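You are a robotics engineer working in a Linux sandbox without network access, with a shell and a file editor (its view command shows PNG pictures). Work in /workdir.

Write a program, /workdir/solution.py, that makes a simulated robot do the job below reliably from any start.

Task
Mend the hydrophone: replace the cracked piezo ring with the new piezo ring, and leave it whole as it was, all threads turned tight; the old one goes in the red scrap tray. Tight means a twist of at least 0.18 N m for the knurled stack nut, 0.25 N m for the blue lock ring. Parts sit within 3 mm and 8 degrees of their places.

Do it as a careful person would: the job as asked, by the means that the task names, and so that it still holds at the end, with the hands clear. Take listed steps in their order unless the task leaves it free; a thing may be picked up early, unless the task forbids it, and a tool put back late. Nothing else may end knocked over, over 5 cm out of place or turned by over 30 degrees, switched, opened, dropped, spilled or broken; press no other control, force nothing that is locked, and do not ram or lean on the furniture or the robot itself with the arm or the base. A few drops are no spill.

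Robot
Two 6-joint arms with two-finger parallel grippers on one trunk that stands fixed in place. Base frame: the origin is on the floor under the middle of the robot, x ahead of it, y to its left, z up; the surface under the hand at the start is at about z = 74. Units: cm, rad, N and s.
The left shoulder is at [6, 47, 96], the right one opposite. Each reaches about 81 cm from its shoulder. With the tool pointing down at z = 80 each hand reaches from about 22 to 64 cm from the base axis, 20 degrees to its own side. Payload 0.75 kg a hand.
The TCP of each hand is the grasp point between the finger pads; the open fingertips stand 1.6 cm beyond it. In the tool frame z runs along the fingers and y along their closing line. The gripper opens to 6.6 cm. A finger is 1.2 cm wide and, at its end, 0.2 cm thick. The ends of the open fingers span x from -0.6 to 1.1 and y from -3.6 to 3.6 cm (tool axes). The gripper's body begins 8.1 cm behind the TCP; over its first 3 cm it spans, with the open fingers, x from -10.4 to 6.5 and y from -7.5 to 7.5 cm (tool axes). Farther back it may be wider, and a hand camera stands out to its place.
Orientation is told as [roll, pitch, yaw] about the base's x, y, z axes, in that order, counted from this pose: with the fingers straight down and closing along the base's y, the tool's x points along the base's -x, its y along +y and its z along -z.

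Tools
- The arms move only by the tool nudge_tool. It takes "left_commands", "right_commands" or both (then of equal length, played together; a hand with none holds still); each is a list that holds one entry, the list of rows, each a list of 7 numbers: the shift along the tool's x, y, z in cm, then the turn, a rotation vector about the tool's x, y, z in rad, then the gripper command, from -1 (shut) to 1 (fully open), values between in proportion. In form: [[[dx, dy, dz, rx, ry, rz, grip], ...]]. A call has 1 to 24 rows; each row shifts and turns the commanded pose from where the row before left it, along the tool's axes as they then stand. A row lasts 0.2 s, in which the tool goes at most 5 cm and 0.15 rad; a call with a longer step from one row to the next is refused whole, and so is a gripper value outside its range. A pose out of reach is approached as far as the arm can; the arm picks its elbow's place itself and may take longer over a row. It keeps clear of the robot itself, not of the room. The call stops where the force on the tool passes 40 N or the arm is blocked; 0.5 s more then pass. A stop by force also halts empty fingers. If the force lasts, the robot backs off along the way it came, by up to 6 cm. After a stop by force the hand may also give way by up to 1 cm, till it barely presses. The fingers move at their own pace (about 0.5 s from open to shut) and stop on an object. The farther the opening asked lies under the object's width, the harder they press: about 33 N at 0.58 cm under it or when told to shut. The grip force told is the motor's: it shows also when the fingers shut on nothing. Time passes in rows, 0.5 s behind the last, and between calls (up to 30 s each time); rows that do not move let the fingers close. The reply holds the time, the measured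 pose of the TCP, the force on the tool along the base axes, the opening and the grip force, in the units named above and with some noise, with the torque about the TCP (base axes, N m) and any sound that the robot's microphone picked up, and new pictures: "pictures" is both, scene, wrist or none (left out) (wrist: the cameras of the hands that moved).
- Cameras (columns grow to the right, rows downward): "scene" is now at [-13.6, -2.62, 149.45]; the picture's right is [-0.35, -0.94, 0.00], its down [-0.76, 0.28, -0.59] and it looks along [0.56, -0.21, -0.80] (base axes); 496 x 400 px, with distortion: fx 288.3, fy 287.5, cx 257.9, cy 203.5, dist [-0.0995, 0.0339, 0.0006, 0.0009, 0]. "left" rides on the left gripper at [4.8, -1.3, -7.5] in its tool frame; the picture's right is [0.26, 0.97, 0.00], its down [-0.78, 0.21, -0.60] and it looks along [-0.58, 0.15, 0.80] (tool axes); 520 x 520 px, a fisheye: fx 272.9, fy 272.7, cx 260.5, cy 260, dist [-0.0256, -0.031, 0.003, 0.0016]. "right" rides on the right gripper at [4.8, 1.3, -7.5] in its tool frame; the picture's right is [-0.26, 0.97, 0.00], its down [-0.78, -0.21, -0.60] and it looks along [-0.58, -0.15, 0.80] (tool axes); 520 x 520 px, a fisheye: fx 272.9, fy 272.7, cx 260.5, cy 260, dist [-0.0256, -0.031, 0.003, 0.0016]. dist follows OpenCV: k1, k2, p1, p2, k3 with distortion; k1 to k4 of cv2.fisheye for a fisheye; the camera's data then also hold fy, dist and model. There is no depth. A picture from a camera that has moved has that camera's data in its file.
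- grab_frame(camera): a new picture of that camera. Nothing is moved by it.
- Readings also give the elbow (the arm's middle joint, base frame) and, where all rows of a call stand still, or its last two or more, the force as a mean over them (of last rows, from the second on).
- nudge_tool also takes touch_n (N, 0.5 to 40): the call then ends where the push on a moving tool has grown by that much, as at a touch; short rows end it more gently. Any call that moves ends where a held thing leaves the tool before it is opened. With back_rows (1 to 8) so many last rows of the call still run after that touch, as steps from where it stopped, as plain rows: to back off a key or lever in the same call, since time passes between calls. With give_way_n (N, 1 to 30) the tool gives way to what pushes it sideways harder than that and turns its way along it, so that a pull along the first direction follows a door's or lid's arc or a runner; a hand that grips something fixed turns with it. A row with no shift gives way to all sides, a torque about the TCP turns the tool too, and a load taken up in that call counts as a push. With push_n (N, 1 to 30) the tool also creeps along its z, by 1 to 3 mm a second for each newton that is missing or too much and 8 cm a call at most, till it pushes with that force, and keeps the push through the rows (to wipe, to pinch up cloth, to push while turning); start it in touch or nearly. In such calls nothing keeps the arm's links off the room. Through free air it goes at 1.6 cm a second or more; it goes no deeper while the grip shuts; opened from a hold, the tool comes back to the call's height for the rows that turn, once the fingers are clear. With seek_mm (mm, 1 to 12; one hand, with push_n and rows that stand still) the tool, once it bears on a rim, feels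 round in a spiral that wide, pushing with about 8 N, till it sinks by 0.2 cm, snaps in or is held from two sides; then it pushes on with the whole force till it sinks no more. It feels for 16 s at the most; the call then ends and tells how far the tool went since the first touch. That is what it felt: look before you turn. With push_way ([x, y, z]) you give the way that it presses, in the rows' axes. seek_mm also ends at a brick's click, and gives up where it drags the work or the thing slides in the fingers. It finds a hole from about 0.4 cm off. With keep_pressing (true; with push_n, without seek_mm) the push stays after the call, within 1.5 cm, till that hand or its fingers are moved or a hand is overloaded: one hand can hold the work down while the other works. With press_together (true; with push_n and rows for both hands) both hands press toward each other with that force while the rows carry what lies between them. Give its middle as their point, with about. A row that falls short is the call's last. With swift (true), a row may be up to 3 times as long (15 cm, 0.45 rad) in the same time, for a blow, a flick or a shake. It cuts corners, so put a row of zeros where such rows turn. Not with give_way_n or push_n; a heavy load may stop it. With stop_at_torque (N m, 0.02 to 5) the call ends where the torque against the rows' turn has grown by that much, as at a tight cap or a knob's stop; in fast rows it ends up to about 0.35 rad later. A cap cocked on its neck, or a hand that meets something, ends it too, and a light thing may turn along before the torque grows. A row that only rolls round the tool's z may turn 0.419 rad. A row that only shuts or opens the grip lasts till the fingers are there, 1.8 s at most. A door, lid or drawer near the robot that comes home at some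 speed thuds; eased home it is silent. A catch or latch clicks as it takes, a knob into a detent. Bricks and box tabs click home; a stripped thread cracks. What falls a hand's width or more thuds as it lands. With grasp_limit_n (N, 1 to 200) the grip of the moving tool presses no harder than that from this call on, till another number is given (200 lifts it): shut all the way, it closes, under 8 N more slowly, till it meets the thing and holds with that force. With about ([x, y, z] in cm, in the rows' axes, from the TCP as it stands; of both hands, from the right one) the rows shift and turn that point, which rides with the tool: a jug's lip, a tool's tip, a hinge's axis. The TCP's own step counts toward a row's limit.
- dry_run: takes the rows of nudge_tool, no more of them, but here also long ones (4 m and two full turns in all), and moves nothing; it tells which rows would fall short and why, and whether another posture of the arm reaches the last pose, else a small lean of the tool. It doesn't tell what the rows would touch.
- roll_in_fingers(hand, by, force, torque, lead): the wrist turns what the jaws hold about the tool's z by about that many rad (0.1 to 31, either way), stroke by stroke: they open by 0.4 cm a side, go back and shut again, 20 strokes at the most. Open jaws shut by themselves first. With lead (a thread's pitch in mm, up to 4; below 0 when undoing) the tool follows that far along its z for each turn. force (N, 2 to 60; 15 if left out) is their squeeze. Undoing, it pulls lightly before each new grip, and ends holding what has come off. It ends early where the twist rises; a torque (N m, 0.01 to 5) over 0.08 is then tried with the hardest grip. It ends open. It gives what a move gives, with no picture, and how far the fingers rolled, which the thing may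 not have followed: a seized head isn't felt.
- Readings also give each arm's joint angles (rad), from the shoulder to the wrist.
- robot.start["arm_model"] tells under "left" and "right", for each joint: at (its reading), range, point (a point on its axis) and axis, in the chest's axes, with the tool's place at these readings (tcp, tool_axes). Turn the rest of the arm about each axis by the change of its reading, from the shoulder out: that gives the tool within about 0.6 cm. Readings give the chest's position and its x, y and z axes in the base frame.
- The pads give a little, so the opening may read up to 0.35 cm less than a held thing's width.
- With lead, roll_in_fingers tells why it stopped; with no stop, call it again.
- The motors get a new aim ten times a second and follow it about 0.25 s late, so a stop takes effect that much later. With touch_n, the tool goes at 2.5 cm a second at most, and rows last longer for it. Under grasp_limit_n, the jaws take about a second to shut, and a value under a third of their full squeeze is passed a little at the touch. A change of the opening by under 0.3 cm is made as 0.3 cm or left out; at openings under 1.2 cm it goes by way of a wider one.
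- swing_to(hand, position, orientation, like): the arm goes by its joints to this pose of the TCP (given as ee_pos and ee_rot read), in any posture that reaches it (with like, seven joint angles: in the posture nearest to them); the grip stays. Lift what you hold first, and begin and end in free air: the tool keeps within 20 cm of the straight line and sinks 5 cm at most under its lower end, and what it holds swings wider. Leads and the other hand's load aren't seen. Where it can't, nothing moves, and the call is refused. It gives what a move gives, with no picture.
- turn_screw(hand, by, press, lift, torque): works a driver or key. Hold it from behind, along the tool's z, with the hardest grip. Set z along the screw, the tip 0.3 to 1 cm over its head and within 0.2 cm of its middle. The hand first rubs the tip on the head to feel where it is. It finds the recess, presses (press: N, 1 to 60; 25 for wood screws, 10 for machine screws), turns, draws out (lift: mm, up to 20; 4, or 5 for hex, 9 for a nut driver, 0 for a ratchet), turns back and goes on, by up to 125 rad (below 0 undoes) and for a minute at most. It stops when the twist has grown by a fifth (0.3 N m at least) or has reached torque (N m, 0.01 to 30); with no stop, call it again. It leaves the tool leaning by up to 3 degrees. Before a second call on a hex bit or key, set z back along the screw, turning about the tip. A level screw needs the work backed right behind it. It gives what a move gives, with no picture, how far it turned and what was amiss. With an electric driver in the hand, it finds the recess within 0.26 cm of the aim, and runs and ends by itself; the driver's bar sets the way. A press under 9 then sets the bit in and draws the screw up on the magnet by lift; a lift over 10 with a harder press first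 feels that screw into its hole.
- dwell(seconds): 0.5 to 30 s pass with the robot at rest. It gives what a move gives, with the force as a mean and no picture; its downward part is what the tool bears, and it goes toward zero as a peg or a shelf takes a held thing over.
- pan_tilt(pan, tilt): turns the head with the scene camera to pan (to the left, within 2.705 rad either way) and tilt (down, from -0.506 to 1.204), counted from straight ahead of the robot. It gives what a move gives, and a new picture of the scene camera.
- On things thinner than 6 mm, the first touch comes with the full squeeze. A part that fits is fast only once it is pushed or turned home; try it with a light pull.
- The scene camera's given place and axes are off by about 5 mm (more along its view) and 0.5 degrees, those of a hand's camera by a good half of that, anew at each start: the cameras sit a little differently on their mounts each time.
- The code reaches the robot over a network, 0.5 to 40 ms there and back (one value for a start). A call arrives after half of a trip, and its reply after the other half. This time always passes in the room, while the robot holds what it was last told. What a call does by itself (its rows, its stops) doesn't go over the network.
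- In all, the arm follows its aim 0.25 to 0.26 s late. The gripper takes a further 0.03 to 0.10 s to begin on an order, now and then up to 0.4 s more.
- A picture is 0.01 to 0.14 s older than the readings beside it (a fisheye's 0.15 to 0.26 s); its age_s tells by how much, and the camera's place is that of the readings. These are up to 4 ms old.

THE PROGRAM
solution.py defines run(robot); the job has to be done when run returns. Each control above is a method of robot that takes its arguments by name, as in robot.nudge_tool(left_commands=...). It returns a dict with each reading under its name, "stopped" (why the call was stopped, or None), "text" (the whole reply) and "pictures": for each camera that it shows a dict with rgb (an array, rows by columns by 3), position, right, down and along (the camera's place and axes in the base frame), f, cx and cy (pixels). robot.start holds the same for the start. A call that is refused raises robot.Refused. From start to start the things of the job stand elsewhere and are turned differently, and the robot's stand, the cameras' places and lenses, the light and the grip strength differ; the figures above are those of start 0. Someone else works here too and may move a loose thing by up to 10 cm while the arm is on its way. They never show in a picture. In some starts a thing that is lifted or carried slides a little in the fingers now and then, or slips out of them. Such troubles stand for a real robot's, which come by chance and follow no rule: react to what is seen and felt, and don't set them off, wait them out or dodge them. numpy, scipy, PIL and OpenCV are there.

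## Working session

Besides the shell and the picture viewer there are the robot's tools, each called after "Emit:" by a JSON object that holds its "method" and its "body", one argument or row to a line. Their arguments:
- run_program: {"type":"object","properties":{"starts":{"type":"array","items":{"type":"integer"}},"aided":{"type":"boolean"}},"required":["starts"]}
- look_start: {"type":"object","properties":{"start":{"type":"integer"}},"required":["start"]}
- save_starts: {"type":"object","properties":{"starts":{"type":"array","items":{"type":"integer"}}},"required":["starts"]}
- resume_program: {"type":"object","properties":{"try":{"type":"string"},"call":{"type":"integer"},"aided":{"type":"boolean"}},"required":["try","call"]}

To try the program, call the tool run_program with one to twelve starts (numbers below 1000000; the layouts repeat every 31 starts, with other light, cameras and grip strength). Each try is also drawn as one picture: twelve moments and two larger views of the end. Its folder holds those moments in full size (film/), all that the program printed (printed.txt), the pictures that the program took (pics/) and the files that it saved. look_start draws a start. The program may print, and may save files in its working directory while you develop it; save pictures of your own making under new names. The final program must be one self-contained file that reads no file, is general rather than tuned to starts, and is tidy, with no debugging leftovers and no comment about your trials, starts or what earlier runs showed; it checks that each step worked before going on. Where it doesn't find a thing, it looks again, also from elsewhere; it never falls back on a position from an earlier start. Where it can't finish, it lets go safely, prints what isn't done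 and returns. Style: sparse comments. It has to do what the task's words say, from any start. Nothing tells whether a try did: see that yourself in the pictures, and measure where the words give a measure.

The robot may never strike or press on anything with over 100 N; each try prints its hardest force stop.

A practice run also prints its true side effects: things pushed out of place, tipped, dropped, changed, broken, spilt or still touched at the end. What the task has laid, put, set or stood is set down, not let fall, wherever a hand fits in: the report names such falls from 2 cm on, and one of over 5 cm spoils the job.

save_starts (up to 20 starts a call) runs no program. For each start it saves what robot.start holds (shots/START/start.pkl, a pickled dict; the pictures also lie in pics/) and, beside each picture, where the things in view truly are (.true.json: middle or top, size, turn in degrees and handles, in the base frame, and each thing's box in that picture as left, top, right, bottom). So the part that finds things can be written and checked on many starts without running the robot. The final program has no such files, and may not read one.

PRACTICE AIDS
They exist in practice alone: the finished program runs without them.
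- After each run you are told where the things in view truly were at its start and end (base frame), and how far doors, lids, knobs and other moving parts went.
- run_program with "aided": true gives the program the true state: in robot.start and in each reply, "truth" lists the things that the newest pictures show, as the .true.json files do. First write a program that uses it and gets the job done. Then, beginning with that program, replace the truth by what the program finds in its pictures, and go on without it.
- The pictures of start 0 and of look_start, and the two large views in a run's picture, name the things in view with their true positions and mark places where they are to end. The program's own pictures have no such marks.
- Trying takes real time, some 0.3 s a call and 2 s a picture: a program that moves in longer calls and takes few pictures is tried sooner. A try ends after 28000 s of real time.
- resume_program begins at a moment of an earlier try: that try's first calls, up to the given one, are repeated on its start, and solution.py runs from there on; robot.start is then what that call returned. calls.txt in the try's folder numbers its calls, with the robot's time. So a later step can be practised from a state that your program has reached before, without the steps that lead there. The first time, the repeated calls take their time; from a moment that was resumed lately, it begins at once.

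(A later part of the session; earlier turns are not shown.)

```bash
cd /workdir && cat dev/wrap.py dev/g4.py dev/mk.sh dev/sum.sh dev/mm.sh dev/mock.py; ls; ls runs 2>/dev/null | tail -8
```

```text
import pickle, time, traceback, sys, os, io
np.set_printoptions(precision=2, suppress=True, linewidth=220)
T0 = time.time()
DBG = open('dbg.txt', 'w')
def dbg(*a): __import__('builtins').print(*a, file=DBG, flush=True)
class Logged:
    def __init__(s, robot, base=0):
        s._r = robot; s.start = robot.start; s.Refused = robot.Refused; s.log = [('start', {}, robot.start)]; s.base = base; s.truth = {}
    @property
    def n(s): return s.base + len(s.log) - 1
    def __getattr__(s, name):
        f = getattr(s._r, name)
        def g(**kw):
            t0 = time.time(); r = f(**kw); r['wall'] = time.time() - t0; s.log.append((name, kw, r)); s.truth.update(truths(r))
            if r.get('stopped') or r.get('heard'): dbg('   !! #%d' % s.n, str(r.get('stopped')).replace('; the commanded pose is now the measured one', ''), r.get('heard'))
            return r
        return g
    def save(s): pickle.dump(s.log, open('log.pkl', 'wb'))
def truths(r): return {t['name'] + ('*' if t['name'] == 'piezo ring' and t['centre'][2] > 78 else ''): t for t in r.get('truth', []) if 'centre' in t}
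def tr(r, *keys):
    return '; '.join('%s %s y%d t%d' % (n.split()[-1] if 'piezo' not in n else n[:7], t['centre'], t['yaw'], t['tilt']) for n, t in truths(r).items() if any(k in n for k in keys or ('hydrophone b', 'hydrophone c', 'lock', 'cage', 'nut', 'insul', 'electr', 'piezo r')))
def show(a, tag=''):
    dbg('  ', tag, '#%d' % a.link.robot.n, a.side[0], a.p, 'yaw %.0f' % np.degrees(bearing(-a.R[:, 0])), 'F', a.reading('wrist_force'), 'T', a.reading('ft_torque'), 'w', a.width)
VIEWS = []; FITS = []; JOB = []
def hook(owner, name, after):
    f = owner[name] if isinstance(owner, dict) else getattr(owner, name)
    def g(*a, **k):
        r = f(*a, **k); after(r, *a, **k); return r
    if isinstance(owner, dict): owner[name] = g
    else: setattr(owner, name, g)
def _fit(r, view, shape, foot, *a):
    if r is None: r = Fit(foot, UP, 0.)
    FITS.append((copy(view), shape, r, getattr(view, 'n', JOB[0].link.robot.n)))
    dbg('     fit #%d' % FITS[-1][3], 'h%.1f' % shape.top, r.foot, 'tilt', np.degrees(r.axis[:2]).round(1), 's %.2f' % r.score)
def _look(v, a): v.n = a.link.robot.n; v.side = a.side; VIEWS.append(v); v.truth = truths(a.link.reply)
hook(globals(), 'locate', _fit); hook(Arm, 'look', _look)
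hook(globals(), 'fit_mount', lambda r, a, v: dbg('   mount %.2f' % r, a.eye))
hook(globals(), 'fit_joints', lambda r, a: dbg('   joints', a.side, r[0], r[1].round(1), np.degrees(a.offset)))
hook(globals(), 'find_gland', lambda r, *a: dbg('   gland', r and round(np.degrees(r)), tr(JOB[0].link.reply, 'body')))
hook(globals(), 'find_tray', lambda r, *a: dbg('   tray', r, tr(JOB[0].link.reply, 'tray')))
hook(globals(), 'find_strays', lambda r, *a: dbg('   strays', *r[:4]))
hook(globals(), 'make_plan', lambda r, *a: dbg('   plan', r.worker.side, r.station, round(np.degrees(r.heading)), r.margin, 'via', r.route[1], 'spots', *[p[:2] for p in r.spots]))
_print = print
def print(*a, **k):
    _print(*a, **k)
    if not k: dbg('PRINT', *a)
hook(Arm, 'grip', lambda r, a, *k: show(a, 'grip' if r else 'GRIP FAILED'))
class Pk(pickle.Pickler):
    def persistent_id(s, o):
        if isinstance(o, Link): return 'link'
        for n in ('CAP', 'CAGE', 'NUT_THREAD', 'RING_THREAD'):
            if o is globals()[n]: return n
        if type(o) in (Shape, Mat, Tray, Plan): return (type(o).__name__, *o)
        if type(o) in (Arm, Part, Kinematics, Job): return None
    def reducer_override(s, o):
        if type(o) in (Arm, Part, Kinematics, Job): return (dict, ((('__class', type(o).__name__), ('__dict', o.__dict__)),))
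        return NotImplemented
def thaw(o, seen):
    if id(o) in seen: return seen[id(o)]
    if isinstance(o, dict) and '__class' in o:
        x = seen[id(o)] = object.__new__(globals()[o['__class']]); x.__dict__.update({k: thaw(v, seen) for k, v in o['__dict'].items()}); return x
    if type(o) is tuple: return tuple(thaw(v, seen) for v in o)
    if type(o) is list: return [thaw(v, seen) for v in o]
    if isinstance(o, Plan): return Plan(*[thaw(v, seen) for v in o])
    return o
def checkpoint(job, name):
    r = job.link.robot; job.t = job.link.reply['t']; job.n = r.n; job.step = name; [a.motors for a in job.arms]
    Pk(open('ck_%d.pkl' % r.n, 'wb')).dump(job); dbg('== %s done #%d t=%.0f real %.0f calls %.0f' % (name, r.n, job.t, time.time() - T0, sum(x[2].get('wall', 0) for x in r.log)), tr({'truth': list(r.truth.values())}, 'body'))
def begin(robot):
    if robot.start['t'] == 0:
        JOB.append(Job(Logged(robot))); return JOB[0]
    import glob
    for f in sorted(glob.glob('/workdir/runs/*/ck_*.pkl'), key=os.path.getmtime)[::-1]:
        link = Link(Logged(robot)); u = pickle.Unpickler(open(f, 'rb'))
        u.persistent_load = lambda i: link if i == 'link' else globals()[i] if isinstance(i, str) else globals()[i[0]](*i[1:])
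        job = thaw(u.load(), {})
        if abs(job.t - robot.start['t']) < 0.3 and all(norm(a.kin.forward(a.solved[1])[0] - a.read_pose()[0]) < 0.3 for a in job.arms):
            link.robot.base = job.n; dbg('resumed', f, job.step); JOB.append(job); return job
    raise Exception('no checkpoint')
def finish(job):
    job.link.robot.save()
    light = lambda v: {k: x for k, x in v.__dict__.items() if k != 'image'}
    pickle.dump(([light(v) for v in VIEWS], [(light(v), tuple(s), tuple(f), n) for v, s, f, n in FITS]), open('views.pkl', 'wb'))
def steps(robot, table, first=id):
    job = begin(robot); first(job); names = [n for n, _ in table]; t0 = time.time()
    try:
        for name, f in table[names.index(job.step) + 1 if hasattr(job, 'step') else 0:]:
            f(job); checkpoint(job, name)
    except Exception:
        dbg(traceback.format_exc()); print(traceback.format_exc()[-200:]); checkpoint(job, getattr(job, 'step', None))
    finally:
        finish(job); dbg('real %.0f s' % (time.time() - t0))
KEY = {'new piezo ring': 'piezo ring', 'lower piezo ring': 'piezo', 'upper piezo ring': 'piezo', 'brass electrode': 'electr', 'green insulator': 'insul', 'stack nut': 'stack nut', 'black cap': 'phone cap', 'yellow cage': 'cage'}
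def tru(j, *k): return tr(j.link.reply, *k)
def near(j, part, a):
    return tr({'truth': [t for t in j.link.reply.get('truth', []) if gap(t.get('centre', (0, 0)), a.p) < 3 and KEY[part.name] in t['name'] and abs(t['centre'][2] - a.p[2] + part.grip[2] - part.height / 2) < 1 + part.skirt * 5]})
def body(j): return tru(j, 'hydrophone b')[5:]
hook(Assembly, 'line_up', lambda r, j, part, *a: dbg('   lined up', part.name, r[0], 'hang', part.hang, 'tilt', np.degrees(rotvec(r[1] @ j.worker.R.T)).round(1), near(j, part, j.worker)))
hook(Assembly, 'find_cracked', lambda r, j: dbg('   cracked', r.name, tru(j, 'cracked')))
def _shift(r, a, p, *k, **o):
    j = JOB[0]; h = j.held; dbg('     shift #%d' % a.link.robot.n, 'to', p, 'off', a.p - p, 'F', a.reading('wrist_force'), h and near(j, h[1], a), body(j)[-7:])
hook(Arm, 'shift', _shift)
hook(Assembly, 'wiggle', lambda r, j, p, *k: dbg('     WIGGLE #%d' % j.link.robot.n, 'off', j.worker.p - p, 'F', j.worker.reading('wrist_force'), near(j, j.held[1], j.worker), body(j)[-7:]))
hook(Assembly, 'comes_up', lambda r, j, pull: dbg('     comes_up', pull, r))
hook(Assembly, 'lower', lambda r, j, part, *k: dbg('   lowered', part.name, 'to %.2f' % r))
hook(Arm, 'settle', lambda r, a, p, *k, **o: dbg('     settle #%d' % a.link.robot.n, r, a.p - p, 'bias', a.bias))
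hook(Turning, 'turn', lambda r, j, part, way, **o: dbg('     turn #%d' % j.link.robot.n, 'u %.2f' % part.undone, 'yaw %.2f' % j.yaw, r, j.worker.p, 'Tz', j.worker.twist, 'Fz', j.worker.push, j.worker.width, tru(j, 'stack nut' if part.thread is NUT_THREAD else 'lock'), body(j)))
hook(Turning, 'twist', lambda r, j, part: dbg('   TWIST', part.name, r, 'u %.2f' % part.undone, 'idle %.2f' % np.median(j.idle_twists)))
def _lay(r, j, spot, R): dbg('   laid', j.lying[-1].name, j.lying[-1].foot)
hook(Handling, 'lay', _lay)
def name(j):
    j.cracked = j.attempt(j.find_cracked); j.new.seat = j.cracked.seat
def off(i): return lambda j: (j.cracked is None or i >= j.parts.index(j.cracked)) and j.attempt(j.take_off, j.parts[i])
def on(i): return lambda j: i >= j.parts.index(j.cracked) and j.attempt(j.put_on, j.new if j.parts[i] is j.cracked else j.parts[i])
TABLE_ = [('setup', lambda j: j.attempt(j.set_up)), ('off6', off(6)), ('off5', off(5)), ('name', name)]
TABLE_ += [('off%d' % i, off(i)) for i in range(4, -1, -1)] + [('on%d' % i, on(i)) for i in range(7)]
TABLE_ += [('unhold', lambda j: j.attempt(j.unhold)), ('scrap', lambda j: j.attempt(j.scrap, j.cracked)), ('back', lambda j: j.attempt(j.put_back)), ('home', Job.withdraw)]
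def run(robot):
    dbg(time.ctime()); steps(robot, TABLE_); dbg(time.ctime())
#!/bin/bash
cd /workdir; if [ -n "$1" ]; then cat src/*.py dev/wrap.py dev/$1.py > solution.py; else cat src/*.py > solution.py; fi; python -c "exec(open('/workdir/solution.py').read().replace(\"open('dbg.txt', 'w')\",'None'))" && wc -l solution.py
#!/bin/bash
for d in /workdir/runs/$1*; do echo "#### $(basename $d)"; grep -h "^==\|PRINT\|!!\|WIGGLE\|TWIST\|cracked\|plan\|FAILED\|lowered\|Error\|UTC\| 2026$" $d/dbg.txt | grep -v "torque grew\|lined\|laid\|shift" | sed 's/ calls [0-9]*//; s/ body \[/ [/' | cut -c1-${2:-170}; done
#!/bin/bash
# mm.sh from to [drops] [moves]
cd /workdir/dev; export OMP_NUM_THREADS=1 OPENBLAS_NUM_THREADS=1
(timeout 560 python mock.py "range($1,$2,2)" $3 $4 > /tmp/m1.txt & timeout 560 python mock.py "range($1+1,$2,2)" $3 $4 > /tmp/m2.txt; wait); cat /tmp/m1.txt /tmp/m2.txt | cut -c1-${W:-330}
"""Kinematic stand-in for the simulator: checks planning, reach, code paths and hand clearances."""
from lib import *
import lib, time, traceback
G = lib.__dict__
NAMES = [p.name for p in hydrophone()]
class Refused(Exception): pass
class Thing:
    def __init__(s, part, foot=None): s.name, s.shape, s.h, s.w, s.seat, s.thread, s.r = part.name, part.shape, part.height, part.width, part.seat, part.thread, part.radius; s.foot, s.u, s.fast = foot, 0., True
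class World:
    Refused = Refused
    def __init__(s, S, body, gland, ring, tray, seed, drops=0., moves=0.):
        s.S, s.rng, s.drops, s.moves = S, np.random.default_rng(seed), drops, moves
        s.body, s.gland, s.tray = at(body, TABLE), gland, tray; s.home = s.body.copy()
        s.stack = [Thing(p) for p in hydrophone()]; s.new = Thing(piezo('new piezo ring', None), at(ring, TABLE)); s.lying = [s.new]
        s.cracked = s.stack[2 * (seed % 2)]; s.t = 0.; s.n = 0; s.notes = {}; s.touch = 0
        s.K = {a: Kinematics(S, a) for a in ('left', 'right')}; s.q = {a: joints(s.K[a], S, a) for a in s.K}
        s.cmd = {a: readpose(S, a) for a in s.K}; s.w = {a: 6.6 for a in s.K}; s.held = {a: None for a in s.K}; s.F = {a: 0. for a in s.K}; s.T = dict(s.F)
        s.mat = find_mat(View(S['pictures']['scene'])) or Mat(24, -36, 20); s.start = s.reply(None, {c: S['pictures'][c] for c in S['pictures']}); s.start['arm_model'] = S['arm_model']
    def note(s, key, v): s.notes[key] = min(s.notes.get(key, (9, 0)), (round(float(v), 2), s.n))
    def pad(s, a): return s.K[a].forward(s.q[a])
    def reply(s, stopped, pics=None):
        r = {'t': s.t, 'stopped': stopped, 'text': '', 'pictures': pics or {}, 'chest axes': s.S['chest axes'], 'chest position': s.S['chest position']}
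        for a, K in s.K.items():
            p, R = s.pad(a); full = np.zeros(7); full[K.used] = s.q[a]
            r.update({a + '_ee_pos': p - R @ PAD, a + '_ee_rot': Rotation.from_matrix(R @ DOWN.T).as_euler('xyz'), a + '_joint angles': full, a + '_grip_width': s.w[a], a + '_wrist_force': [0, 0, s.F[a]], a + '_ft_torque': [0, 0, s.T[a]]})
        return r
    def foot(s, x): return s.body + (x.seat + (x.u * x.thread.pitch if x.thread is NUT_THREAD else 0)) * UP if x in s.stack else x.foot
    def pan_tilt(s, **k): s.t += 2; return s.reply(None, {'scene': s.S['pictures']['scene']})
    def shut(s, a):
        p, R = s.pad(a); top = s.stack[-1] if s.stack else None
        if gap(p, s.body + 3.3 * heading(s.gland)) < 1.1 and p[2] < 76.5: s.held[a], s.w[a] = 'gland', 1.5; return
        if top and top.shape is CAGE and gap(p, s.body) < 1 and 78 < p[2] < 80.3: s.held[a], s.w[a] = 'ring', 5.6; s.rel = s.body - p; return
        for x in s.lying + s.stack[-1:]:
            f = s.foot(x)
            if gap(p, f) < .8 and f[2] - .1 < p[2] < f[2] + x.h:
                s.held[a], s.w[a], x.hang, x.foot = x, x.w, (f - p) @ R, f
                if x in s.lying: s.lying.remove(x)
                elif not x.thread is NUT_THREAD: s.stack.remove(x); x.fast = x.shape is CAP or (x.thread and x.u < x.thread.turns)
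                if not x.thread and x.shape is not CAP or f[2] < 75: x.fast = False
                return
        s.w[a] = 0.
    def level(s): return (s.stack[-1].seat + s.stack[-1].h) if s.stack else 5.5
    def release(s, a, fall=False):
        x, s.held[a] = s.held[a], None
        if not isinstance(x, Thing) or x in s.stack: return
        if gap(x.foot, s.body) < .4:
            x.seat = 4.8 if x.h > 2 else s.level(); s.stack.append(x)
            if x.thread and not x.fast: x.u = x.thread.turns
        else:
            if not fall: s.note('fall', -(x.foot[2] - TABLE))
            x.foot = at(x.foot + (s.rng.normal(0, 2.5, 3) if fall else 0), TABLE + .4 * (clearance(at(x.foot, TABLE)[None], 0, [tray_block(s.tray)]) <= 0)); s.lying.append(x)
            if gap(x.foot, s.body) < 3 + x.r: x.foot = s.body + (3.1 + x.r) * unit(x.foot - s.body) * [1, 1, 0]
    def nudge_tool(s, pictures=None, stop_at_torque=None, swift=False, grasp_limit_n=None, **k):
        (key, (rows,)), = k.items(); a = key.split('_')[0]; o = 'left' if a == 'right' else 'right'; stopped = None; s.n += 1; t0 = s.t
        assert 1 <= len(rows) <= 24
        for row in rows:
            assert norm(row[:3]) <= (15 if swift else 5) and norm(row[3:6]) <= (.45 if swift else .15), row
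            s.t += .2; want = (row[6] + 1) * 3.3
            if want < .1 and s.held[a] is None and s.w[a] > 0: s.shut(a)
            elif want > s.w[a] or s.held[a] is None: s.release(a); s.w[a] = want
            P, R = s.cmd[a]; P, R = P + R @ row[:3], R @ rotation(row[3:6]); s.cmd[a] = P, R
            p0, R0 = s.pad(a); qc = s.K[a].inverse(P + R @ PAD, R, s.q[a])[0] - SAG; p, R = s.K[a].forward(np.clip(s.q[a], qc - PLAY, qc + PLAY)); x = s.held[a]; dyaw = rotvec(R @ R0.T)[2]; z = p[2]; s.T[a] = -.1 * np.sign(dyaw) if abs(dyaw) > .005 else s.T[a]
            th = s.stack[-1] if x == 'ring' and s.held[o] == 'gland' else x if isinstance(x, Thing) and x.thread is NUT_THREAD else None
            if th is not None and th not in s.stack and gap(th.foot, s.body) < .4 and th.foot[2] < TABLE + 10.8 and dyaw < -.05: th.seat, th.u = s.level(), th.thread.turns - .001; s.stack.append(th)
            if th in s.stack:
                th.u += dyaw / TURN; p[2] = p0[2]; th.fast = True
                if th.u < 0: s.T[a] = .1 - th.u * TURN * 2; stopped = 'torque' if stop_at_torque and dyaw < 0 else None
                if th.u > th.thread.turns - .02:
                    th.u, th.fast = min(th.u, th.thread.turns), False
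                    if th is x and z > p0[2] + .2: s.stack.remove(th); p[2] = z
            elif x == 'ring': p[2] = p0[2]; s.body = at(p + s.rel, TABLE); s.gland += dyaw; s.note('drag', clearance(np.array([s.body + 3.6 * heading(s.gland), s.body]), np.array([.6, 2.6]), [tray_block(s.tray)] + [post(y.foot, y.r, 75) for y in s.lying]))
            elif x == 'gland': p = p0
            elif x is not None:
                f = p + R @ x.hang; over = gap(f, s.body) < .5
                floor = TABLE + ((4.8 if x.h > 2 else s.level() + .6 * (x.thread is not None)) if over else .4 * (clearance(at(f, TABLE)[None], 0, [tray_block(s.tray)]) <= 0))
                if x.shape is CAP and over and f[2] < floor - 1.5: x.fast = True
                if x.fast and f[2] > floor + (1.2 if x.shape is CAP else 99): x.fast = False
                p[2] += floor - f[2] if f[2] < floor or x.fast else 0
            s.F[a] = 12 * (p[2] - z)
            q, miss = s.K[a].inverse(p, R, s.q[a]); s.q[a] = q
            if miss > .05 or s.K[a].room(q) < 0: s.note('reach', min(-miss, s.K[a].room(q)))
            c, r = hand_balls(p, R, s.w[a]); s.note('room', clearance(c, r, surroundings(s.mat, 62)))
            c2, r2 = hand_balls(*s.pad(o), s.w[o]); s.note('hands', (norm(c[:, None] - c2, axis=-1) - r[:, None] - r2).min())
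            things = [post(y.foot, y.r, TABLE + y.h) for y in s.lying if gap(y.foot, p) > 1.2] + tray_walls(s.tray)
            top = s.stack[-1] if s.stack else None; whole = [post(s.body, 2.6, 78.8), post(s.body, 2.1 if top and top.h > 2 else 1.4, TABLE + (top.seat + top.h if top and top.h > 2 else 10.9))]
            if gap(p, s.body) > 1 and not (p[2] < 80 and gap(p, s.body + 3.3 * heading(s.gland)) < 4): things += whole
            s.note('parts', clearance(c, r, things))
            if isinstance(x, Thing):
                x.foot = p + R @ x.hang
                if gap(x.foot, s.body) > 1: s.note('load', clearance((x.foot + (x.r - .6 * (x.shape is CAGE)) * UP)[None], x.r, things + hand_blocks(*s.pad(o), s.w[o])))
                if x not in s.stack and x.foot[2] > 77 and s.rng.random() < s.drops: s.release(a, True); s.w[a] = 0.; stopped = 'left the tool'
            elif x is None and s.rng.random() < s.moves:
                y = min(s.lying, key=lambda y: gap(y.foot, p), default=None)
                for _ in range(20 * (y is not None and 3 < gap(y.foot, p) < 15)):
                    f = y.foot + s.rng.uniform(4, 10) * heading(s.rng.uniform(0, 7))
                    if over_mat(s.mat, f, 2) and clearance(f[None], y.r, [tray_block(s.tray)] + body_blocks(s.body) + [post(z.foot, z.r, 80) for z in s.lying if z is not y]) > 1: y.foot = f; s.moves = 0; break
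            if stopped: s.cmd[a] = p - R @ PAD, R; break
        s.t += .5; s.touch += (s.t - t0) * any(s.held.values())
        return s.reply(stopped, {a: s.S['pictures'][a]} if pictures else None)
def install(W):
    def locate(view, shape, foot, side, rise=.4, tilt=0.):
        if shape is WHOLE: c = [W.body] if len(W.stack) == 7 else []
        elif shape.top == 4.8: c = [W.body]
        else: c = [W.foot(x) for x in W.lying + W.stack[-1:] + [h for h in W.held.values() if isinstance(h, Thing)] if x.shape == shape]
        c = [f for f in c if gap(f, foot) < 1.4 * side and abs(f[2] - foot[2]) < rise + .5 and view.sees(f + shape.top * UP + shape.rims[0][0] * np.array([heading(a) for a in range(12)])).mean() > .35]
        return Fit(c[0].copy(), UP, .8) if c else None
    G.update(locate=locate, fit_mount=lambda *a: 1, find_mat=lambda v: W.mat, find_cage=lambda v, m: W.body.copy(), find_gland=lambda v, f: W.gland % TURN,
             find_tray=lambda v, m: W.tray if v.sees(W.tray.middle[None])[0] else None,
             find_strays=lambda v, m, known, white: [at(x.foot, TABLE) for x in W.lying if v.sees(x.foot[None] + UP)[0] and clearance(np.linspace(x.foot + .8 * UP, v.p, 120), 0, known) > .5])
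    def cracked(j):
        try: ORIG(j)
        except Trouble as t:
            if 'alike' not in str(t): raise
        return j.stack[W.stack.index(W.cracked)]
    Assembly.find_cracked = cracked
ORIG = Assembly.find_cracked
def layout(s):
    d = {t['name']: t for f in sorted(glob.glob(f'/workdir/shots/{s}/pics/*.true.json')) for t in (lambda T: T if isinstance(T, list) else T.get('things', T))(json.load(open(f))) if 'centre' in t}
    if 'red scrap tray' not in d: d['red scrap tray'] = {'centre': {3: (52, -3), 11: (50, -14)}[s % 31], 'yaw': 0}
    return d['yellow guard cage']['centre'], rad(d['hydrophone body']['yaw'] + 90), d['piezo ring']['centre'], Tray(at(d['red scrap tray']['centre'], TABLE), rad(d['red scrap tray']['yaw']))
def shuffled(seed):
    r = np.random.default_rng(seed); S = start(seed % 20); mat = find_mat(View(S['pictures']['scene']))
    while True:
        f = lambda a, b, m: np.array([r.uniform(a, b), r.uniform(mat.right + m, mat.left - m), TABLE])
        body, ring, tray = f(36, 54, 8), f(31, 63, 2), Tray(f(35, 59, 7), r.uniform(-.5, .5))
        if clearance(body[None], 0, [tray_block(tray)]) > 5 and clearance(ring[None], 0, [tray_block(tray)]) > 4.5 and gap(body, ring) > 9 and abs(body[1]) < 23: return S, body, r.uniform(-1.3, 1.5), ring, tray
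def one(s, drops=0., moves=0., loud=False):
    S, *L = (start(s), *layout(s)) if s < 100 else shuffled(s)
    W = World(S, *L, s, drops, moves); install(W); out = []; G['print'] = lambda *a: out.append(' '.join(map(str, a))); t0 = time.time()
    try: G['run'](W)
    except Exception: out.append(traceback.format_exc()[-900:])
    ok = len(W.stack) == 7 and W.new in W.stack and W.cracked in W.lying and clearance(at(W.cracked.foot, TABLE)[None], 0, [tray_block(W.tray)]) <= 0 and all(x.u < -.005 for x in W.stack if x.thread)
    print(s, 'OK ' if ok else 'BAD', 't=%.0f n=%d cpu %.0f' % (W.t, W.n, time.time() - t0), 'back %.1f' % gap(W.body, W.home), {k: v for k, v in W.notes.items() if v[0] < {'fall': -.6, 'hands': .5, 'reach': 0}.get(k, .1)}, *[o.replace('Trying again', 'TA') for i, o in enumerate(out) if 'mended' not in o and 'Not done' not in o and o not in out[:i]], flush=True)
    return W
if __name__ == '__main__':
    for s in eval(sys.argv[1]): one(s, *map(float, sys.argv[2:]))
dev
old
pics
runs
shots
solution.py
src
start0
032_start1
033_start1
034_start1
035_start1
036_start1
037_start15
037_start3
037_start6
```

```bash
cd /workdir && for s in 3 15; do echo "### $s"; awk '/== on3 done/,/TWIST stack/' runs/037_start$s/dbg.txt | grep -v "fit #" | cut -c1-230 | head -60; done
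```

```text
### 3
== on3 done #291 t=560 real 1454 calls 1407 body [41.5, -12.5, 79.5] y-4 t0
     settle #294 True [-0.16  0.11  0.14] bias [-0.25  0.28  0.22]
     settle #295 True [-0.16  0.13 -0.05] bias [-0.2   0.23  0.24]
   grip #296 r [ 47.17 -34.27  74.31] yaw 67 F [-2.0, -0.5, 0.0] T [-0.02, 0.09, -0.03] w 2.39
   lined up stack nut [ 41.87 -12.83  84.9 ] hang [ 0.02 -0.04  0.31] tilt [0. 0. 0.] nut [38.4, -13.5, 87.3] y115 t0
     settle #303 False [ 0.14 -0.02 -0.01] bias [-0.47  0.48 -0.1 ]
     WIGGLE #304 off [0.23 0.1  0.6 ] F [-5.2, -4.9, 9.6] nut [41.8, -13.1, 85.4] y114 t1  y-4 t0
     turn #305 u 6.00 yaw -1.74 False [ 42.38 -12.74  85.08] Tz 0.09 Fz 3.8 2.39 nut [42.1, -13.0, 85.4] y-172 t1 [41.5, -12.4, 79.5] y-4 t0
     shift #306 to [ 42.38 -12.74  86.18] off [-0.01  0.03 -0.28] F [1.3, 0.9, -5.0] nut [42.0, -13.0, 86.2] y-172 t2  y-4 t0
     comes_up 1.1 True
     shift #307 to [ 41.91 -12.85  86.4 ] off [-0.19  0.2  -0.33] F [7.1, 7.1, -2.9] nut [41.4, -12.9, 86.4] y-172 t2  y-4 t0
   lined up stack nut [ 41.88 -12.82  84.9 ] hang [-0.01 -0.04  0.31] tilt [0. 0. 0.] nut [38.4, -13.3, 86.9] y115 t0
     settle #314 False [-0.1  -0.03 -0.01] bias [-0.21  0.35  0.25]
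     WIGGLE #315 off [0.16 0.16 0.6 ] F [-5.2, -4.6, 7.5] nut [41.8, -13.1, 85.4] y115 t1  y-4 t0
     turn #316 u 6.00 yaw -1.74 False [ 42.06 -12.62  85.07] Tz 0.13 Fz -1.2 2.39 nut [41.8, -12.9, 85.4] y-172 t0 [41.5, -12.4, 79.5] y-4 t0
     shift #317 to [ 42.06 -12.62  86.17] off [ 0.05 -0.06 -0.16] F [-1.5, -1.1, -4.1] nut [41.8, -13.0, 86.4] y-172 t1  y-4 t0
     comes_up 1.1 True
     shift #318 to [ 41.92 -12.81  86.5 ] off [ 0.13 -0.03  0.04] F [4.0, 3.6, -2.2] nut [41.7, -13.1, 86.9] y-172 t1  y-4 t0
   lined up stack nut [ 41.92 -12.82  84.9 ] hang [ 0.11 -0.02  0.01] tilt [0. 0. 0.] nut [38.7, -13.5, 87.2] y115 t0
     settle #323 True [-0.07 -0.05  0.  ] bias [-0.19  0.36  0.33]
     WIGGLE #324 off [-0.05  0.07  0.64] F [-9.3, -7.6, 5.7] nut [41.5, -13.1, 85.1] y115 t0  y-4 t0
     turn #325 u 6.00 yaw -1.74 False [ 41.82 -12.88  84.72] Tz 0.1 Fz 1.2 2.39 nut [41.5, -13.1, 85.1] y-172 t0 [41.6, -12.4, 79.5] y-4 t0
     shift #326 to [ 41.82 -12.88  85.82] off [-0.3  -0.22 -1.11] F [1.8, 2.9, -13.1] nut [41.3, -13.4, 85.1] y-172 t0  y-4 t0
     comes_up 1.1 False
     settle #330 True [-0.   -0.13  0.07] bias [-0.19  0.4   0.31]
   grip #331 r [ 41.92 -12.93  85.03] yaw -173 F [1.6, 2.5, 1.7] T [-0.3, 0.07, -0.05] w 2.38
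     turn #332 u 5.20 yaw -1.73 False [ 41.86 -12.48  84.95] Tz 0.11 Fz -1.8 2.38 nut [41.5, -13.2, 85.0] y-98 t0 [41.5, -12.5, 79.5] y-4 t0
     settle #333 True [0.13 0.05 0.19] bias [-0.19  0.4   0.31]
   grip #334 r [ 42.04 -12.79  85.09] yaw -174 F [7.2, 7.8, -0.2] T [-0.16, 0.11, -0.06] w 2.41
     turn #335 u 4.41 yaw -1.74 False [ 41.9  -12.59  84.99] Tz 0.11 Fz 0.3 2.39 nut [41.5, -13.2, 84.9] y-25 t0 [41.6, -12.4, 79.5] y-4 t0
     settle #336 True [0.   0.04 0.19] bias [-0.19  0.4   0.31]
   grip #337 r [ 41.93 -12.78  85.01] yaw -173 F [6.3, 8.4, 0.0] T [-0.15, 0.09, -0.06] w 2.41
     turn #338 u 3.61 yaw -1.74 False [ 41.85 -12.7   84.93] Tz 0.11 Fz -0.2 2.39 nut [41.5, -13.2, 84.8] y47 t0 [41.6, -12.4, 79.5] y-4 t0
     settle #339 True [0.02 0.   0.14] bias [-0.19  0.4   0.31]
   grip #340 r [ 41.94 -12.8   84.89] yaw -173 F [6.5, 7.5, -0.6] T [-0.13, 0.05, -0.09] w 2.41
     turn #341 u 2.82 yaw -1.74 False [ 41.86 -12.72  84.79] Tz 0.12 Fz 0.5 2.39 nut [41.5, -13.2, 84.7] y120 t0 [41.6, -12.4, 79.5] y-4 t0
     settle #342 True [0.02 0.07 0.17] bias [-0.19  0.4   0.31]
   grip #343 r [ 41.94 -12.77  84.82] yaw -173 F [6.3, 7.1, 0.3] T [-0.25, 0.07, -0.04] w 2.41
     turn #344 u 2.02 yaw -1.73 False [ 41.87 -12.73  84.75] Tz 0.12 Fz -1.0 2.39 nut [41.5, -13.1, 84.7] y-168 t0 [41.6, -12.4, 79.5] y-4 t0
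     settle #346 True [-0.02 -0.04  0.03] bias [-0.18  0.42  0.3 ]
   grip #347 r [ 41.88 -12.83  84.61] yaw -173 F [-1.8, -1.4, 0.0] T [0.1, -0.1, -0.09] w 2.41
     turn #348 u 1.23 yaw -1.74 False [ 41.85 -12.81  84.53] Tz 0.05 Fz -1.3 2.41 nut [41.5, -13.2, 84.6] y-96 t0 [41.6, -12.4, 79.5] y-4 t0
     settle #350 True [-0.   -0.04  0.1 ] bias [-0.18  0.43  0.26]
   grip #351 r [ 41.91 -12.82  84.6 ] yaw -173 F [2.0, 1.8, -0.3] T [-0.04, 0.14, 0.07] w 2.41
   !! #353 stopped in row 11 (right hand): the torque grew by the amount asked None
     turn #353 u 0.43 yaw -0.42 True [ 41.76 -12.84  84.43] Tz -0.12 Fz 0.0 2.41 nut [41.4, -13.2, 84.5] y88 t0 [41.5, -12.4, 79.5] y-7 t0
     turn #354 u -0.15 yaw -0.43 False [ 41.73 -12.82  84.43] Tz 0.35 Fz 0.3 2.41 nut [41.4, -13.2, 84.5] y87 t0 [41.5, -12.4, 79.5] y-7 t0
     turn #355 u -0.15 yaw -0.46 False [ 41.72 -12.79  84.43] Tz 0.43 Fz 0.2 2.41 nut [41.3, -13.1, 84.5] y85 t0 [41.5, -12.4, 79.5] y-9 t0
     turn #356 u -0.15 yaw -0.49 False [ 41.74 -12.77  84.42] Tz 0.45 Fz 0.4 2.41 nut [41.3, -13.1, 84.5] y84 t0 [41.5, -12.4, 79.5] y-10 t0
   TWIST stack nut True u -0.16 idle 0.11
### 15
== on3 done #284 t=542 real 1500 calls 1455 body [42.0, 11.6, 79.5] y-175 t0
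     settle #287 True [0.09 0.12 0.26] bias [-0.05 -0.16  0.13]
     settle #289 True [0.19 0.04 0.06] bias [-0.16 -0.25  0.12]
   grip #290 l [28.95 12.74 74.41] yaw -76 F [1.8, -1.4, -0.1] T [0.02, 0.07, 0.1] w 2.38
   lined up stack nut [41.96 11.89 84.9 ] hang [-0.03  0.03  0.41] tilt [0. 0. 0.] nut [41.4, 15.2, 86.9] y-45 t4
     settle #296 True [-0.01 -0.06 -0.04] bias [-0.07 -0.06  0.29]
     WIGGLE #297 off [0.08 0.07 0.51] F [-9.0, 9.1, 7.0] nut [42.1, 12.2, 85.2] y-45 t1 -175 t1
     turn #298 u 6.00 yaw -3.27 False [42.15 11.83 84.99] Tz 0.14 Fz -0.2 2.38 nut [42.1, 12.1, 85.1] y29 t1 [42.1, 11.5, 79.5] y-175 t1
     shift #299 to [42.15 11.83 86.09] off [-0.42  0.33 -0.75] F [-3.5, 3.3, -14.6] nut [41.7, 12.4, 85.4] y29 t2 -175 t2
     comes_up 1.1 False
     settle #302 True [-0.12 -0.11  0.12] bias [-0.07 -0.06  0.29]
   grip #303 l [41.81 11.75 85.1 ] yaw 99 F [6.5, -5.6, 0.2] T [0.09, 0.05, -0.11] w 2.4
     turn #304 u 5.21 yaw -3.26 False [42.33 11.92 85.05] Tz 0.08 Fz 0.0 2.38 nut [41.7, 12.2, 85.0] y107 t1 [41.9, 11.6, 79.5] y-175 t1
     settle #305 True [-0.04 -0.1   0.09] bias [-0.07 -0.06  0.29]
   grip #306 l [41.95 11.8  84.99] yaw 99 F [7.9, -5.5, -0.1] T [0.08, 0.11, -0.06] w 2.44
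     turn #307 u 4.41 yaw -3.27 False [42.15 11.97 84.94] Tz 0.14 Fz 0.2 2.42 nut [41.9, 12.3, 84.9] y180 t1 [42.0, 11.6, 79.5] y-175 t1
     settle #308 True [-0.08 -0.12  0.19] bias [-0.07 -0.06  0.29]
   grip #309 l [41.91 11.8  85.02] yaw 99 F [7.1, -4.5, -1.0] T [-0.02, 0.1, -0.03] w 2.44
     turn #310 u 3.62 yaw -3.26 False [42.19 12.   84.94] Tz 0.16 Fz 0.3 2.42 nut [41.9, 12.3, 84.8] y-110 t1 [42.0, 11.6, 79.5] y-175 t0
     settle #311 True [-0.07 -0.15  0.06] bias [-0.07 -0.06  0.29]
   grip #312 l [41.91 11.75 84.83] yaw 99 F [5.4, -3.8, -0.6] T [-0.05, 0.07, -0.04] w 2.44
     turn #313 u 2.82 yaw -3.26 False [42.24 11.96 84.74] Tz 0.14 Fz -0.1 2.38 nut [41.9, 12.3, 84.8] y-39 t1 [42.0, 11.6, 79.5] y-175 t1
     settle #315 True [-0.03 -0.02  0.06] bias [-0.06 -0.05  0.27]
   grip #316 l [41.95 11.88 84.72] yaw 99 F [2.1, -1.2, 0.7] T [-0.1, 0.11, 0.03] w 2.42
     turn #317 u 2.03 yaw -3.27 False [42.11 11.98 84.66] Tz 0.11 Fz -3.5 2.38 nut [41.9, 12.3, 84.7] y31 t1 [42.0, 11.6, 79.5] y-175 t1
     settle #318 True [-0.07  0.08 -0.03] bias [-0.06 -0.05  0.27]
   grip #319 l [41.92 11.98 84.56] yaw 99 F [7.9, -6.2, -0.2] T [0.01, 0.1, -0.12] w 2.4
     turn #320 u 1.23 yaw -3.26 False [42.09 11.97 84.52] Tz 0.13 Fz 0.7 2.38 nut [41.9, 12.2, 84.6] y103 t1 [42.0, 11.6, 79.5] y-175 t1
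     settle #321 True [-0.09 -0.03  0.05] bias [-0.06 -0.05  0.27]
   grip #322 l [41.88 11.88 84.56] yaw 99 F [8.1, -6.7, -0.6] T [0.0, 0.13, -0.06] w 2.4
   !! #323 stopped in row 20 (left hand): the torque grew by the amount asked None
     turn #323 u 0.44 yaw -0.81 True [41.92 12.11 84.6 ] Tz -0.19 Fz 0.6 2.38 nut [42.1, 12.2, 84.6] y-44 t2 [42.1, 11.6, 79.5] y-175 t2
     turn #324 u 0.04 yaw -0.81 False [41.88 12.23 84.54] Tz 0.28 Fz -3.0 2.38 nut [42.0, 12.3, 84.6] y-44 t1 [42.0, 11.6, 79.5] y-175 t1
     turn #325 u 0.04 yaw -0.85 False [41.85 12.3  84.58] Tz 0.2 Fz -1.2 2.38 nut [42.0, 12.4, 84.6] y-46 t1 [42.0, 11.7, 79.5] y-175 t1
     turn #326 u 0.04 yaw -0.87 False [41.9  12.26 84.58] Tz 0.24 Fz -0.5 2.38 nut [42.0, 12.3, 84.6] y-48 t1 [42.0, 11.6, 79.5] y-175 t1
     turn #327 u 0.04 yaw -0.91 False [41.91 12.24 84.56] Tz 0.27 Fz 0.1 2.38 nut [42.1, 12.3, 84.6] y-49 t1 [42.1, 11.6, 79.5] y-175 t1
     turn #328 u 0.04 yaw -0.93 False [41.87 12.27 84.57] Tz 0.32 Fz -0.5 2.38 nut [42.0, 12.3, 84.6] y-51 t1 [42.0, 11.6, 79.5] y-175 t1
     turn #329 u 0.04 yaw -0.96 False [41.92 12.23 84.56] Tz 0.32 Fz -0.6 2.38 nut [42.1, 12.3, 84.6] y-53 t1 [42.1, 11.6, 79.5] y-175 t1
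     turn #330 u 0.04 yaw -0.99 False [41.91 12.25 84.57] Tz 0.32 Fz -1.5 2.38 nut [42.0, 12.3, 84.6] y-54 t1 [42.0, 11.6, 79.5] y-176 t1
     turn #331 u 0.04 yaw -1.02 False [41.95 12.25 84.57] Tz 0.31 Fz 1.0 2.38 nut [42.1, 12.3, 84.6] y-56 t1 [42.1, 11.6, 79.5] y-176 t1
     turn #332 u 0.04 yaw -1.05 False [41.97 12.24 84.57] Tz 0.36 Fz -0.3 2.38 nut [42.1, 12.3, 84.6] y-58 t1 [42.1, 11.6, 79.5] y-177 t1
     turn #333 u 0.04 yaw -1.08 False [41.98 12.25 84.56] Tz 0.32 Fz 0.2 2.38 nut [42.1, 12.3, 84.6] y-59 t1 [42.1, 11.6, 79.5] y-177 t1
     turn #334 u 0.04 yaw -1.11 False [41.99 12.26 84.56] Tz 0.37 Fz 0.0 2.38 nut [42.1, 12.3, 84.6] y-61 t1 [42.1, 11.6, 79.5] y-177 t1
     turn #335 u 0.04 yaw -1.14 False [41.99 12.28 84.57] Tz 0.38 Fz -0.7 2.38 nut [42.1, 12.3, 84.6] y-63 t1 [42.1, 11.6, 79.5] y-178 t1
     turn #336 u 0.04 yaw -1.17 False [42.05 12.28 84.56] Tz 0.37 Fz 0.6 2.4 nut [42.1, 12.3, 84.6] y-64 t1 [42.1, 11.6, 79.5] y-179 t1
     turn #337 u 0.04 yaw -1.20 False [42.06 12.34 84.58] Tz 0.38 Fz -0.1 2.4 nut [42.2, 12.3, 84.6] y-66 t1 [42.2, 11.7, 79.5] y180 t1
   TWIST stack nut True u -0.03 idle 0.14
```

```bash
cd /workdir; grep -l seek_mm dev/*.py old/* 2>/dev/null
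```

```text
dev/g3.py
```

```bash
cd /workdir && sed -n 1,75p dev/g3.py | cut -c1-260; ls runs; grep -h -i "seek" runs/03[2-6]*/dbg.txt | head -20 | cut -c1-300
```

```text
def tru(j, *k): return tr(j.link.reply, *k)
def _put(r, j, part, *a): dbg('   lined up', part.name, r[0], 'hang', part.hang, 'tilt', np.degrees(rotvec(r[1] @ j.worker.R.T)).round(1), tru(j, 'body', part.name.split()[-1]))
hook(Assembly, 'line_up', _put)
hook(Assembly, 'find_cracked', lambda r, j: dbg('   cracked', r.name))
VERB = [0]
def _shift(r, a, p, *k, **o):
    if VERB[0]:
        h = JOB[0].held; dbg('     shift #%d' % a.link.robot.n, 'to', p, 'off', a.p - p, 'F', a.reading('wrist_force'), h and tr({'truth': [t for t in r['truth'] if gap(t.get('centre', (0, 0)), a.p) < 1.5 and abs(t['centre'][2] - a.p[2] + h[1].grip[2] - h[1].h
hook(Arm, 'shift', _shift)
hook(Arm, 'settle', lambda r, a, p, *k, **o: VERB[0] and dbg('     settle #%d' % a.link.robot.n, r, a.p - p, 'bias', a.bias))
def _turn(r, j, part, way, **o):
    a = j.worker; dbg('     turn #%d' % a.link.robot.n, 'u %.2f' % part.undone, 'yaw %.2f' % j.yaw, 'cmd %.2f' % wrap(bearing(-a.command[1][:, 0]) - j.yaw), r, a.p, 'Tz', a.reading('ft_torque')[2], 'Fz', a.reading('wrist_force')[2], a.width, tru(j, 'nut' if pa
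hook(Turning, 'turn', _turn)
_twist = Turning.twist
def twist(j, part, most):
    a = j.worker; dbg(a.link.reply['text'][-400:]); a.relax(); y0 = j.yaw; p = a.p; _turn(None, j, part, [])
    for k in range(1, 12):
        j.turn(part, a.orbit(p, j.yaw, y0 - .04 * k - j.yaw, .03))
        if abs(a.reading('ft_torque')[2]) > part.thread.twist + .05: break
    return _twist(j, part, most)
Turning.twist = twist
def loud(f, *k):
    def g(j):
        VERB[0] = 1; j.attempt(f.__get__(j), *[x(j) for x in k]); VERB[0] = 0
    return g
def name(j):
    j.order = list(j.stack) + j.lying[::-1][:-1]; j.old = j.find_cracked(); j.new.seat = j.old.seat; dbg([p.name for p in j.order])
def bare(j):
    a = j.worker; a.opening = OPENING
    for z, d in ((13, 0), (13, 3.4)):
        j.go(a, j.foot + z * UP + d * heading(j.square), tool(j.square)); a.look()
def fresh(j):
    for x in j.stack + j.lying:
        for y in hydrophone():
            if y.name == x.name: x.shape, x.grip = y.shape, y.grip
def extra(r): return [l[:400] for l in r['text'].split('\n') if not l.startswith(('t:','left_','right_','chest','head','left joints','right joints','stops so far'))]
def feel(j, force, mm):
    a = j.worker; t0 = a.link.reply['t']; p0 = a.p; w0 = time.time()
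    r = a.link.call('nudge_tool', **{a.side + '_commands': [[[0, 0, 0, 0, 0, 0, -1.]] * 2]}, push_n=force, seek_mm=mm, push_way=(-UP @ a.read_pose()[1]).tolist())
    dbg('     FEEL #%d' % a.link.robot.n, 'dt %.1f real %.0f' % (r['t'] - t0, time.time() - w0), 'from', p0, 'moved', a.p - p0, 'F', a.reading('wrist_force'), a.width, tr(r, 'body', j.held[1].name.split()[-1] if 'piezo' not in j.held[1].name else 'piezo ring')
    a.command = a.read_pose()
def wiggle(j, p, R, radius=.25, pitch=.11, n=20):
    a = j.worker; way = a.line(p, R, .3)
    for s in np.sqrt(np.arange(1, n + 1) / n):
        way.append(a.solve(p + s * radius * heading(s * TURN * radius / pitch), R, way[-1]))
    t0 = a.link.reply['t']; r = a.follow(way)
    dbg('     WIGGLE #%d' % a.link.robot.n, 'dt %.1f' % (r['t'] - t0), 'off', a.p - p, 'F', a.reading('wrist_force'), a.width, tr(r, 'body', 'piezo ring'))
def trials(j):
    a, part = j.worker, j.new; VERB[0] = 1
    j.fetch(part); top, R = j.line_up(part, j.square); top = at((44.34, -8.70), top[2])
    for k, ang in enumerate([0, 2, 4, 1, 3, 5, 0.5, 3.5]):
        p = top + (.15 if k < 6 else .25) * heading(ang) - R @ part.hang
        dbg('  TRIAL', k); a.settle(p + .5 * UP, R, np.array([.15, .15, .3]), tries=4)
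        if k % 2: wiggle(j, p - .7 * UP, R)
        else: feel(j, 6, 4)
        a.shift(at(top - R @ part.hang, p[2] + 1), R, .8)
    j.park(part)
_lower = Assembly.lower
def lower(j, part, top, R, floor):
    a = j.worker; p = at(top, 0) - R @ part.hang
    for _ in range(2):
        a.settle(p + (top[2] + part.skirt + .5) * UP, R, np.array([.12, .12, .3]), tries=3)
        feel(j, 25 if part.shape is CAP else 6, 4)
        dbg('     level %.2f' % (a.p[2] - p[2] - floor))
        if a.p[2] - p[2] < floor + .3:
            a.send(); show(a, 'after'); a.relax(); show(a, 'relaxed'); return True
    return _lower(j, part, top, R, floor)
Assembly.lower = lower
def run(robot):
    if robot.start['t'] == 0: return print(time.ctime())
    T = [('around', None), ('name', name)]
    T += [('off%d' % i, loud(Job.take_off, lambda j: j.stack[-1])) for i in range(2, 7)] + [('bare', trials)]
    T += [('on%d' % i, loud(Job.put_on, lambda j, i=i: j.order[i] if i else j.new)) for i in range(7)]
    T += [('unhold', Job.unhold), ('scrap', lambda j: j.scrap(j.old)), ('back', Job.put_back), ('home', lambda j: [j.go_home(a) for a in j.arms])]
    steps(robot, T, fresh)
002_start1
003_start1
004_start1
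004_start4
006_start1
007_start1
008_start1
009_start1
010_start1
011_start1
012_start1
013_start1
014_start1
015_start1
016_start1
017_start1
018_start1
019_start1
020_start1
021_start1
022_start1
022_start4
023_start1
024_start10
024_start13
024_start19
024_start4
025_start1
026_start1
027_start1
028_start1
029_start1
030_start1
031_start1
032_start1
033_start1
034_start1
035_start1
036_start1
037_start15
037_start3
037_start6
```

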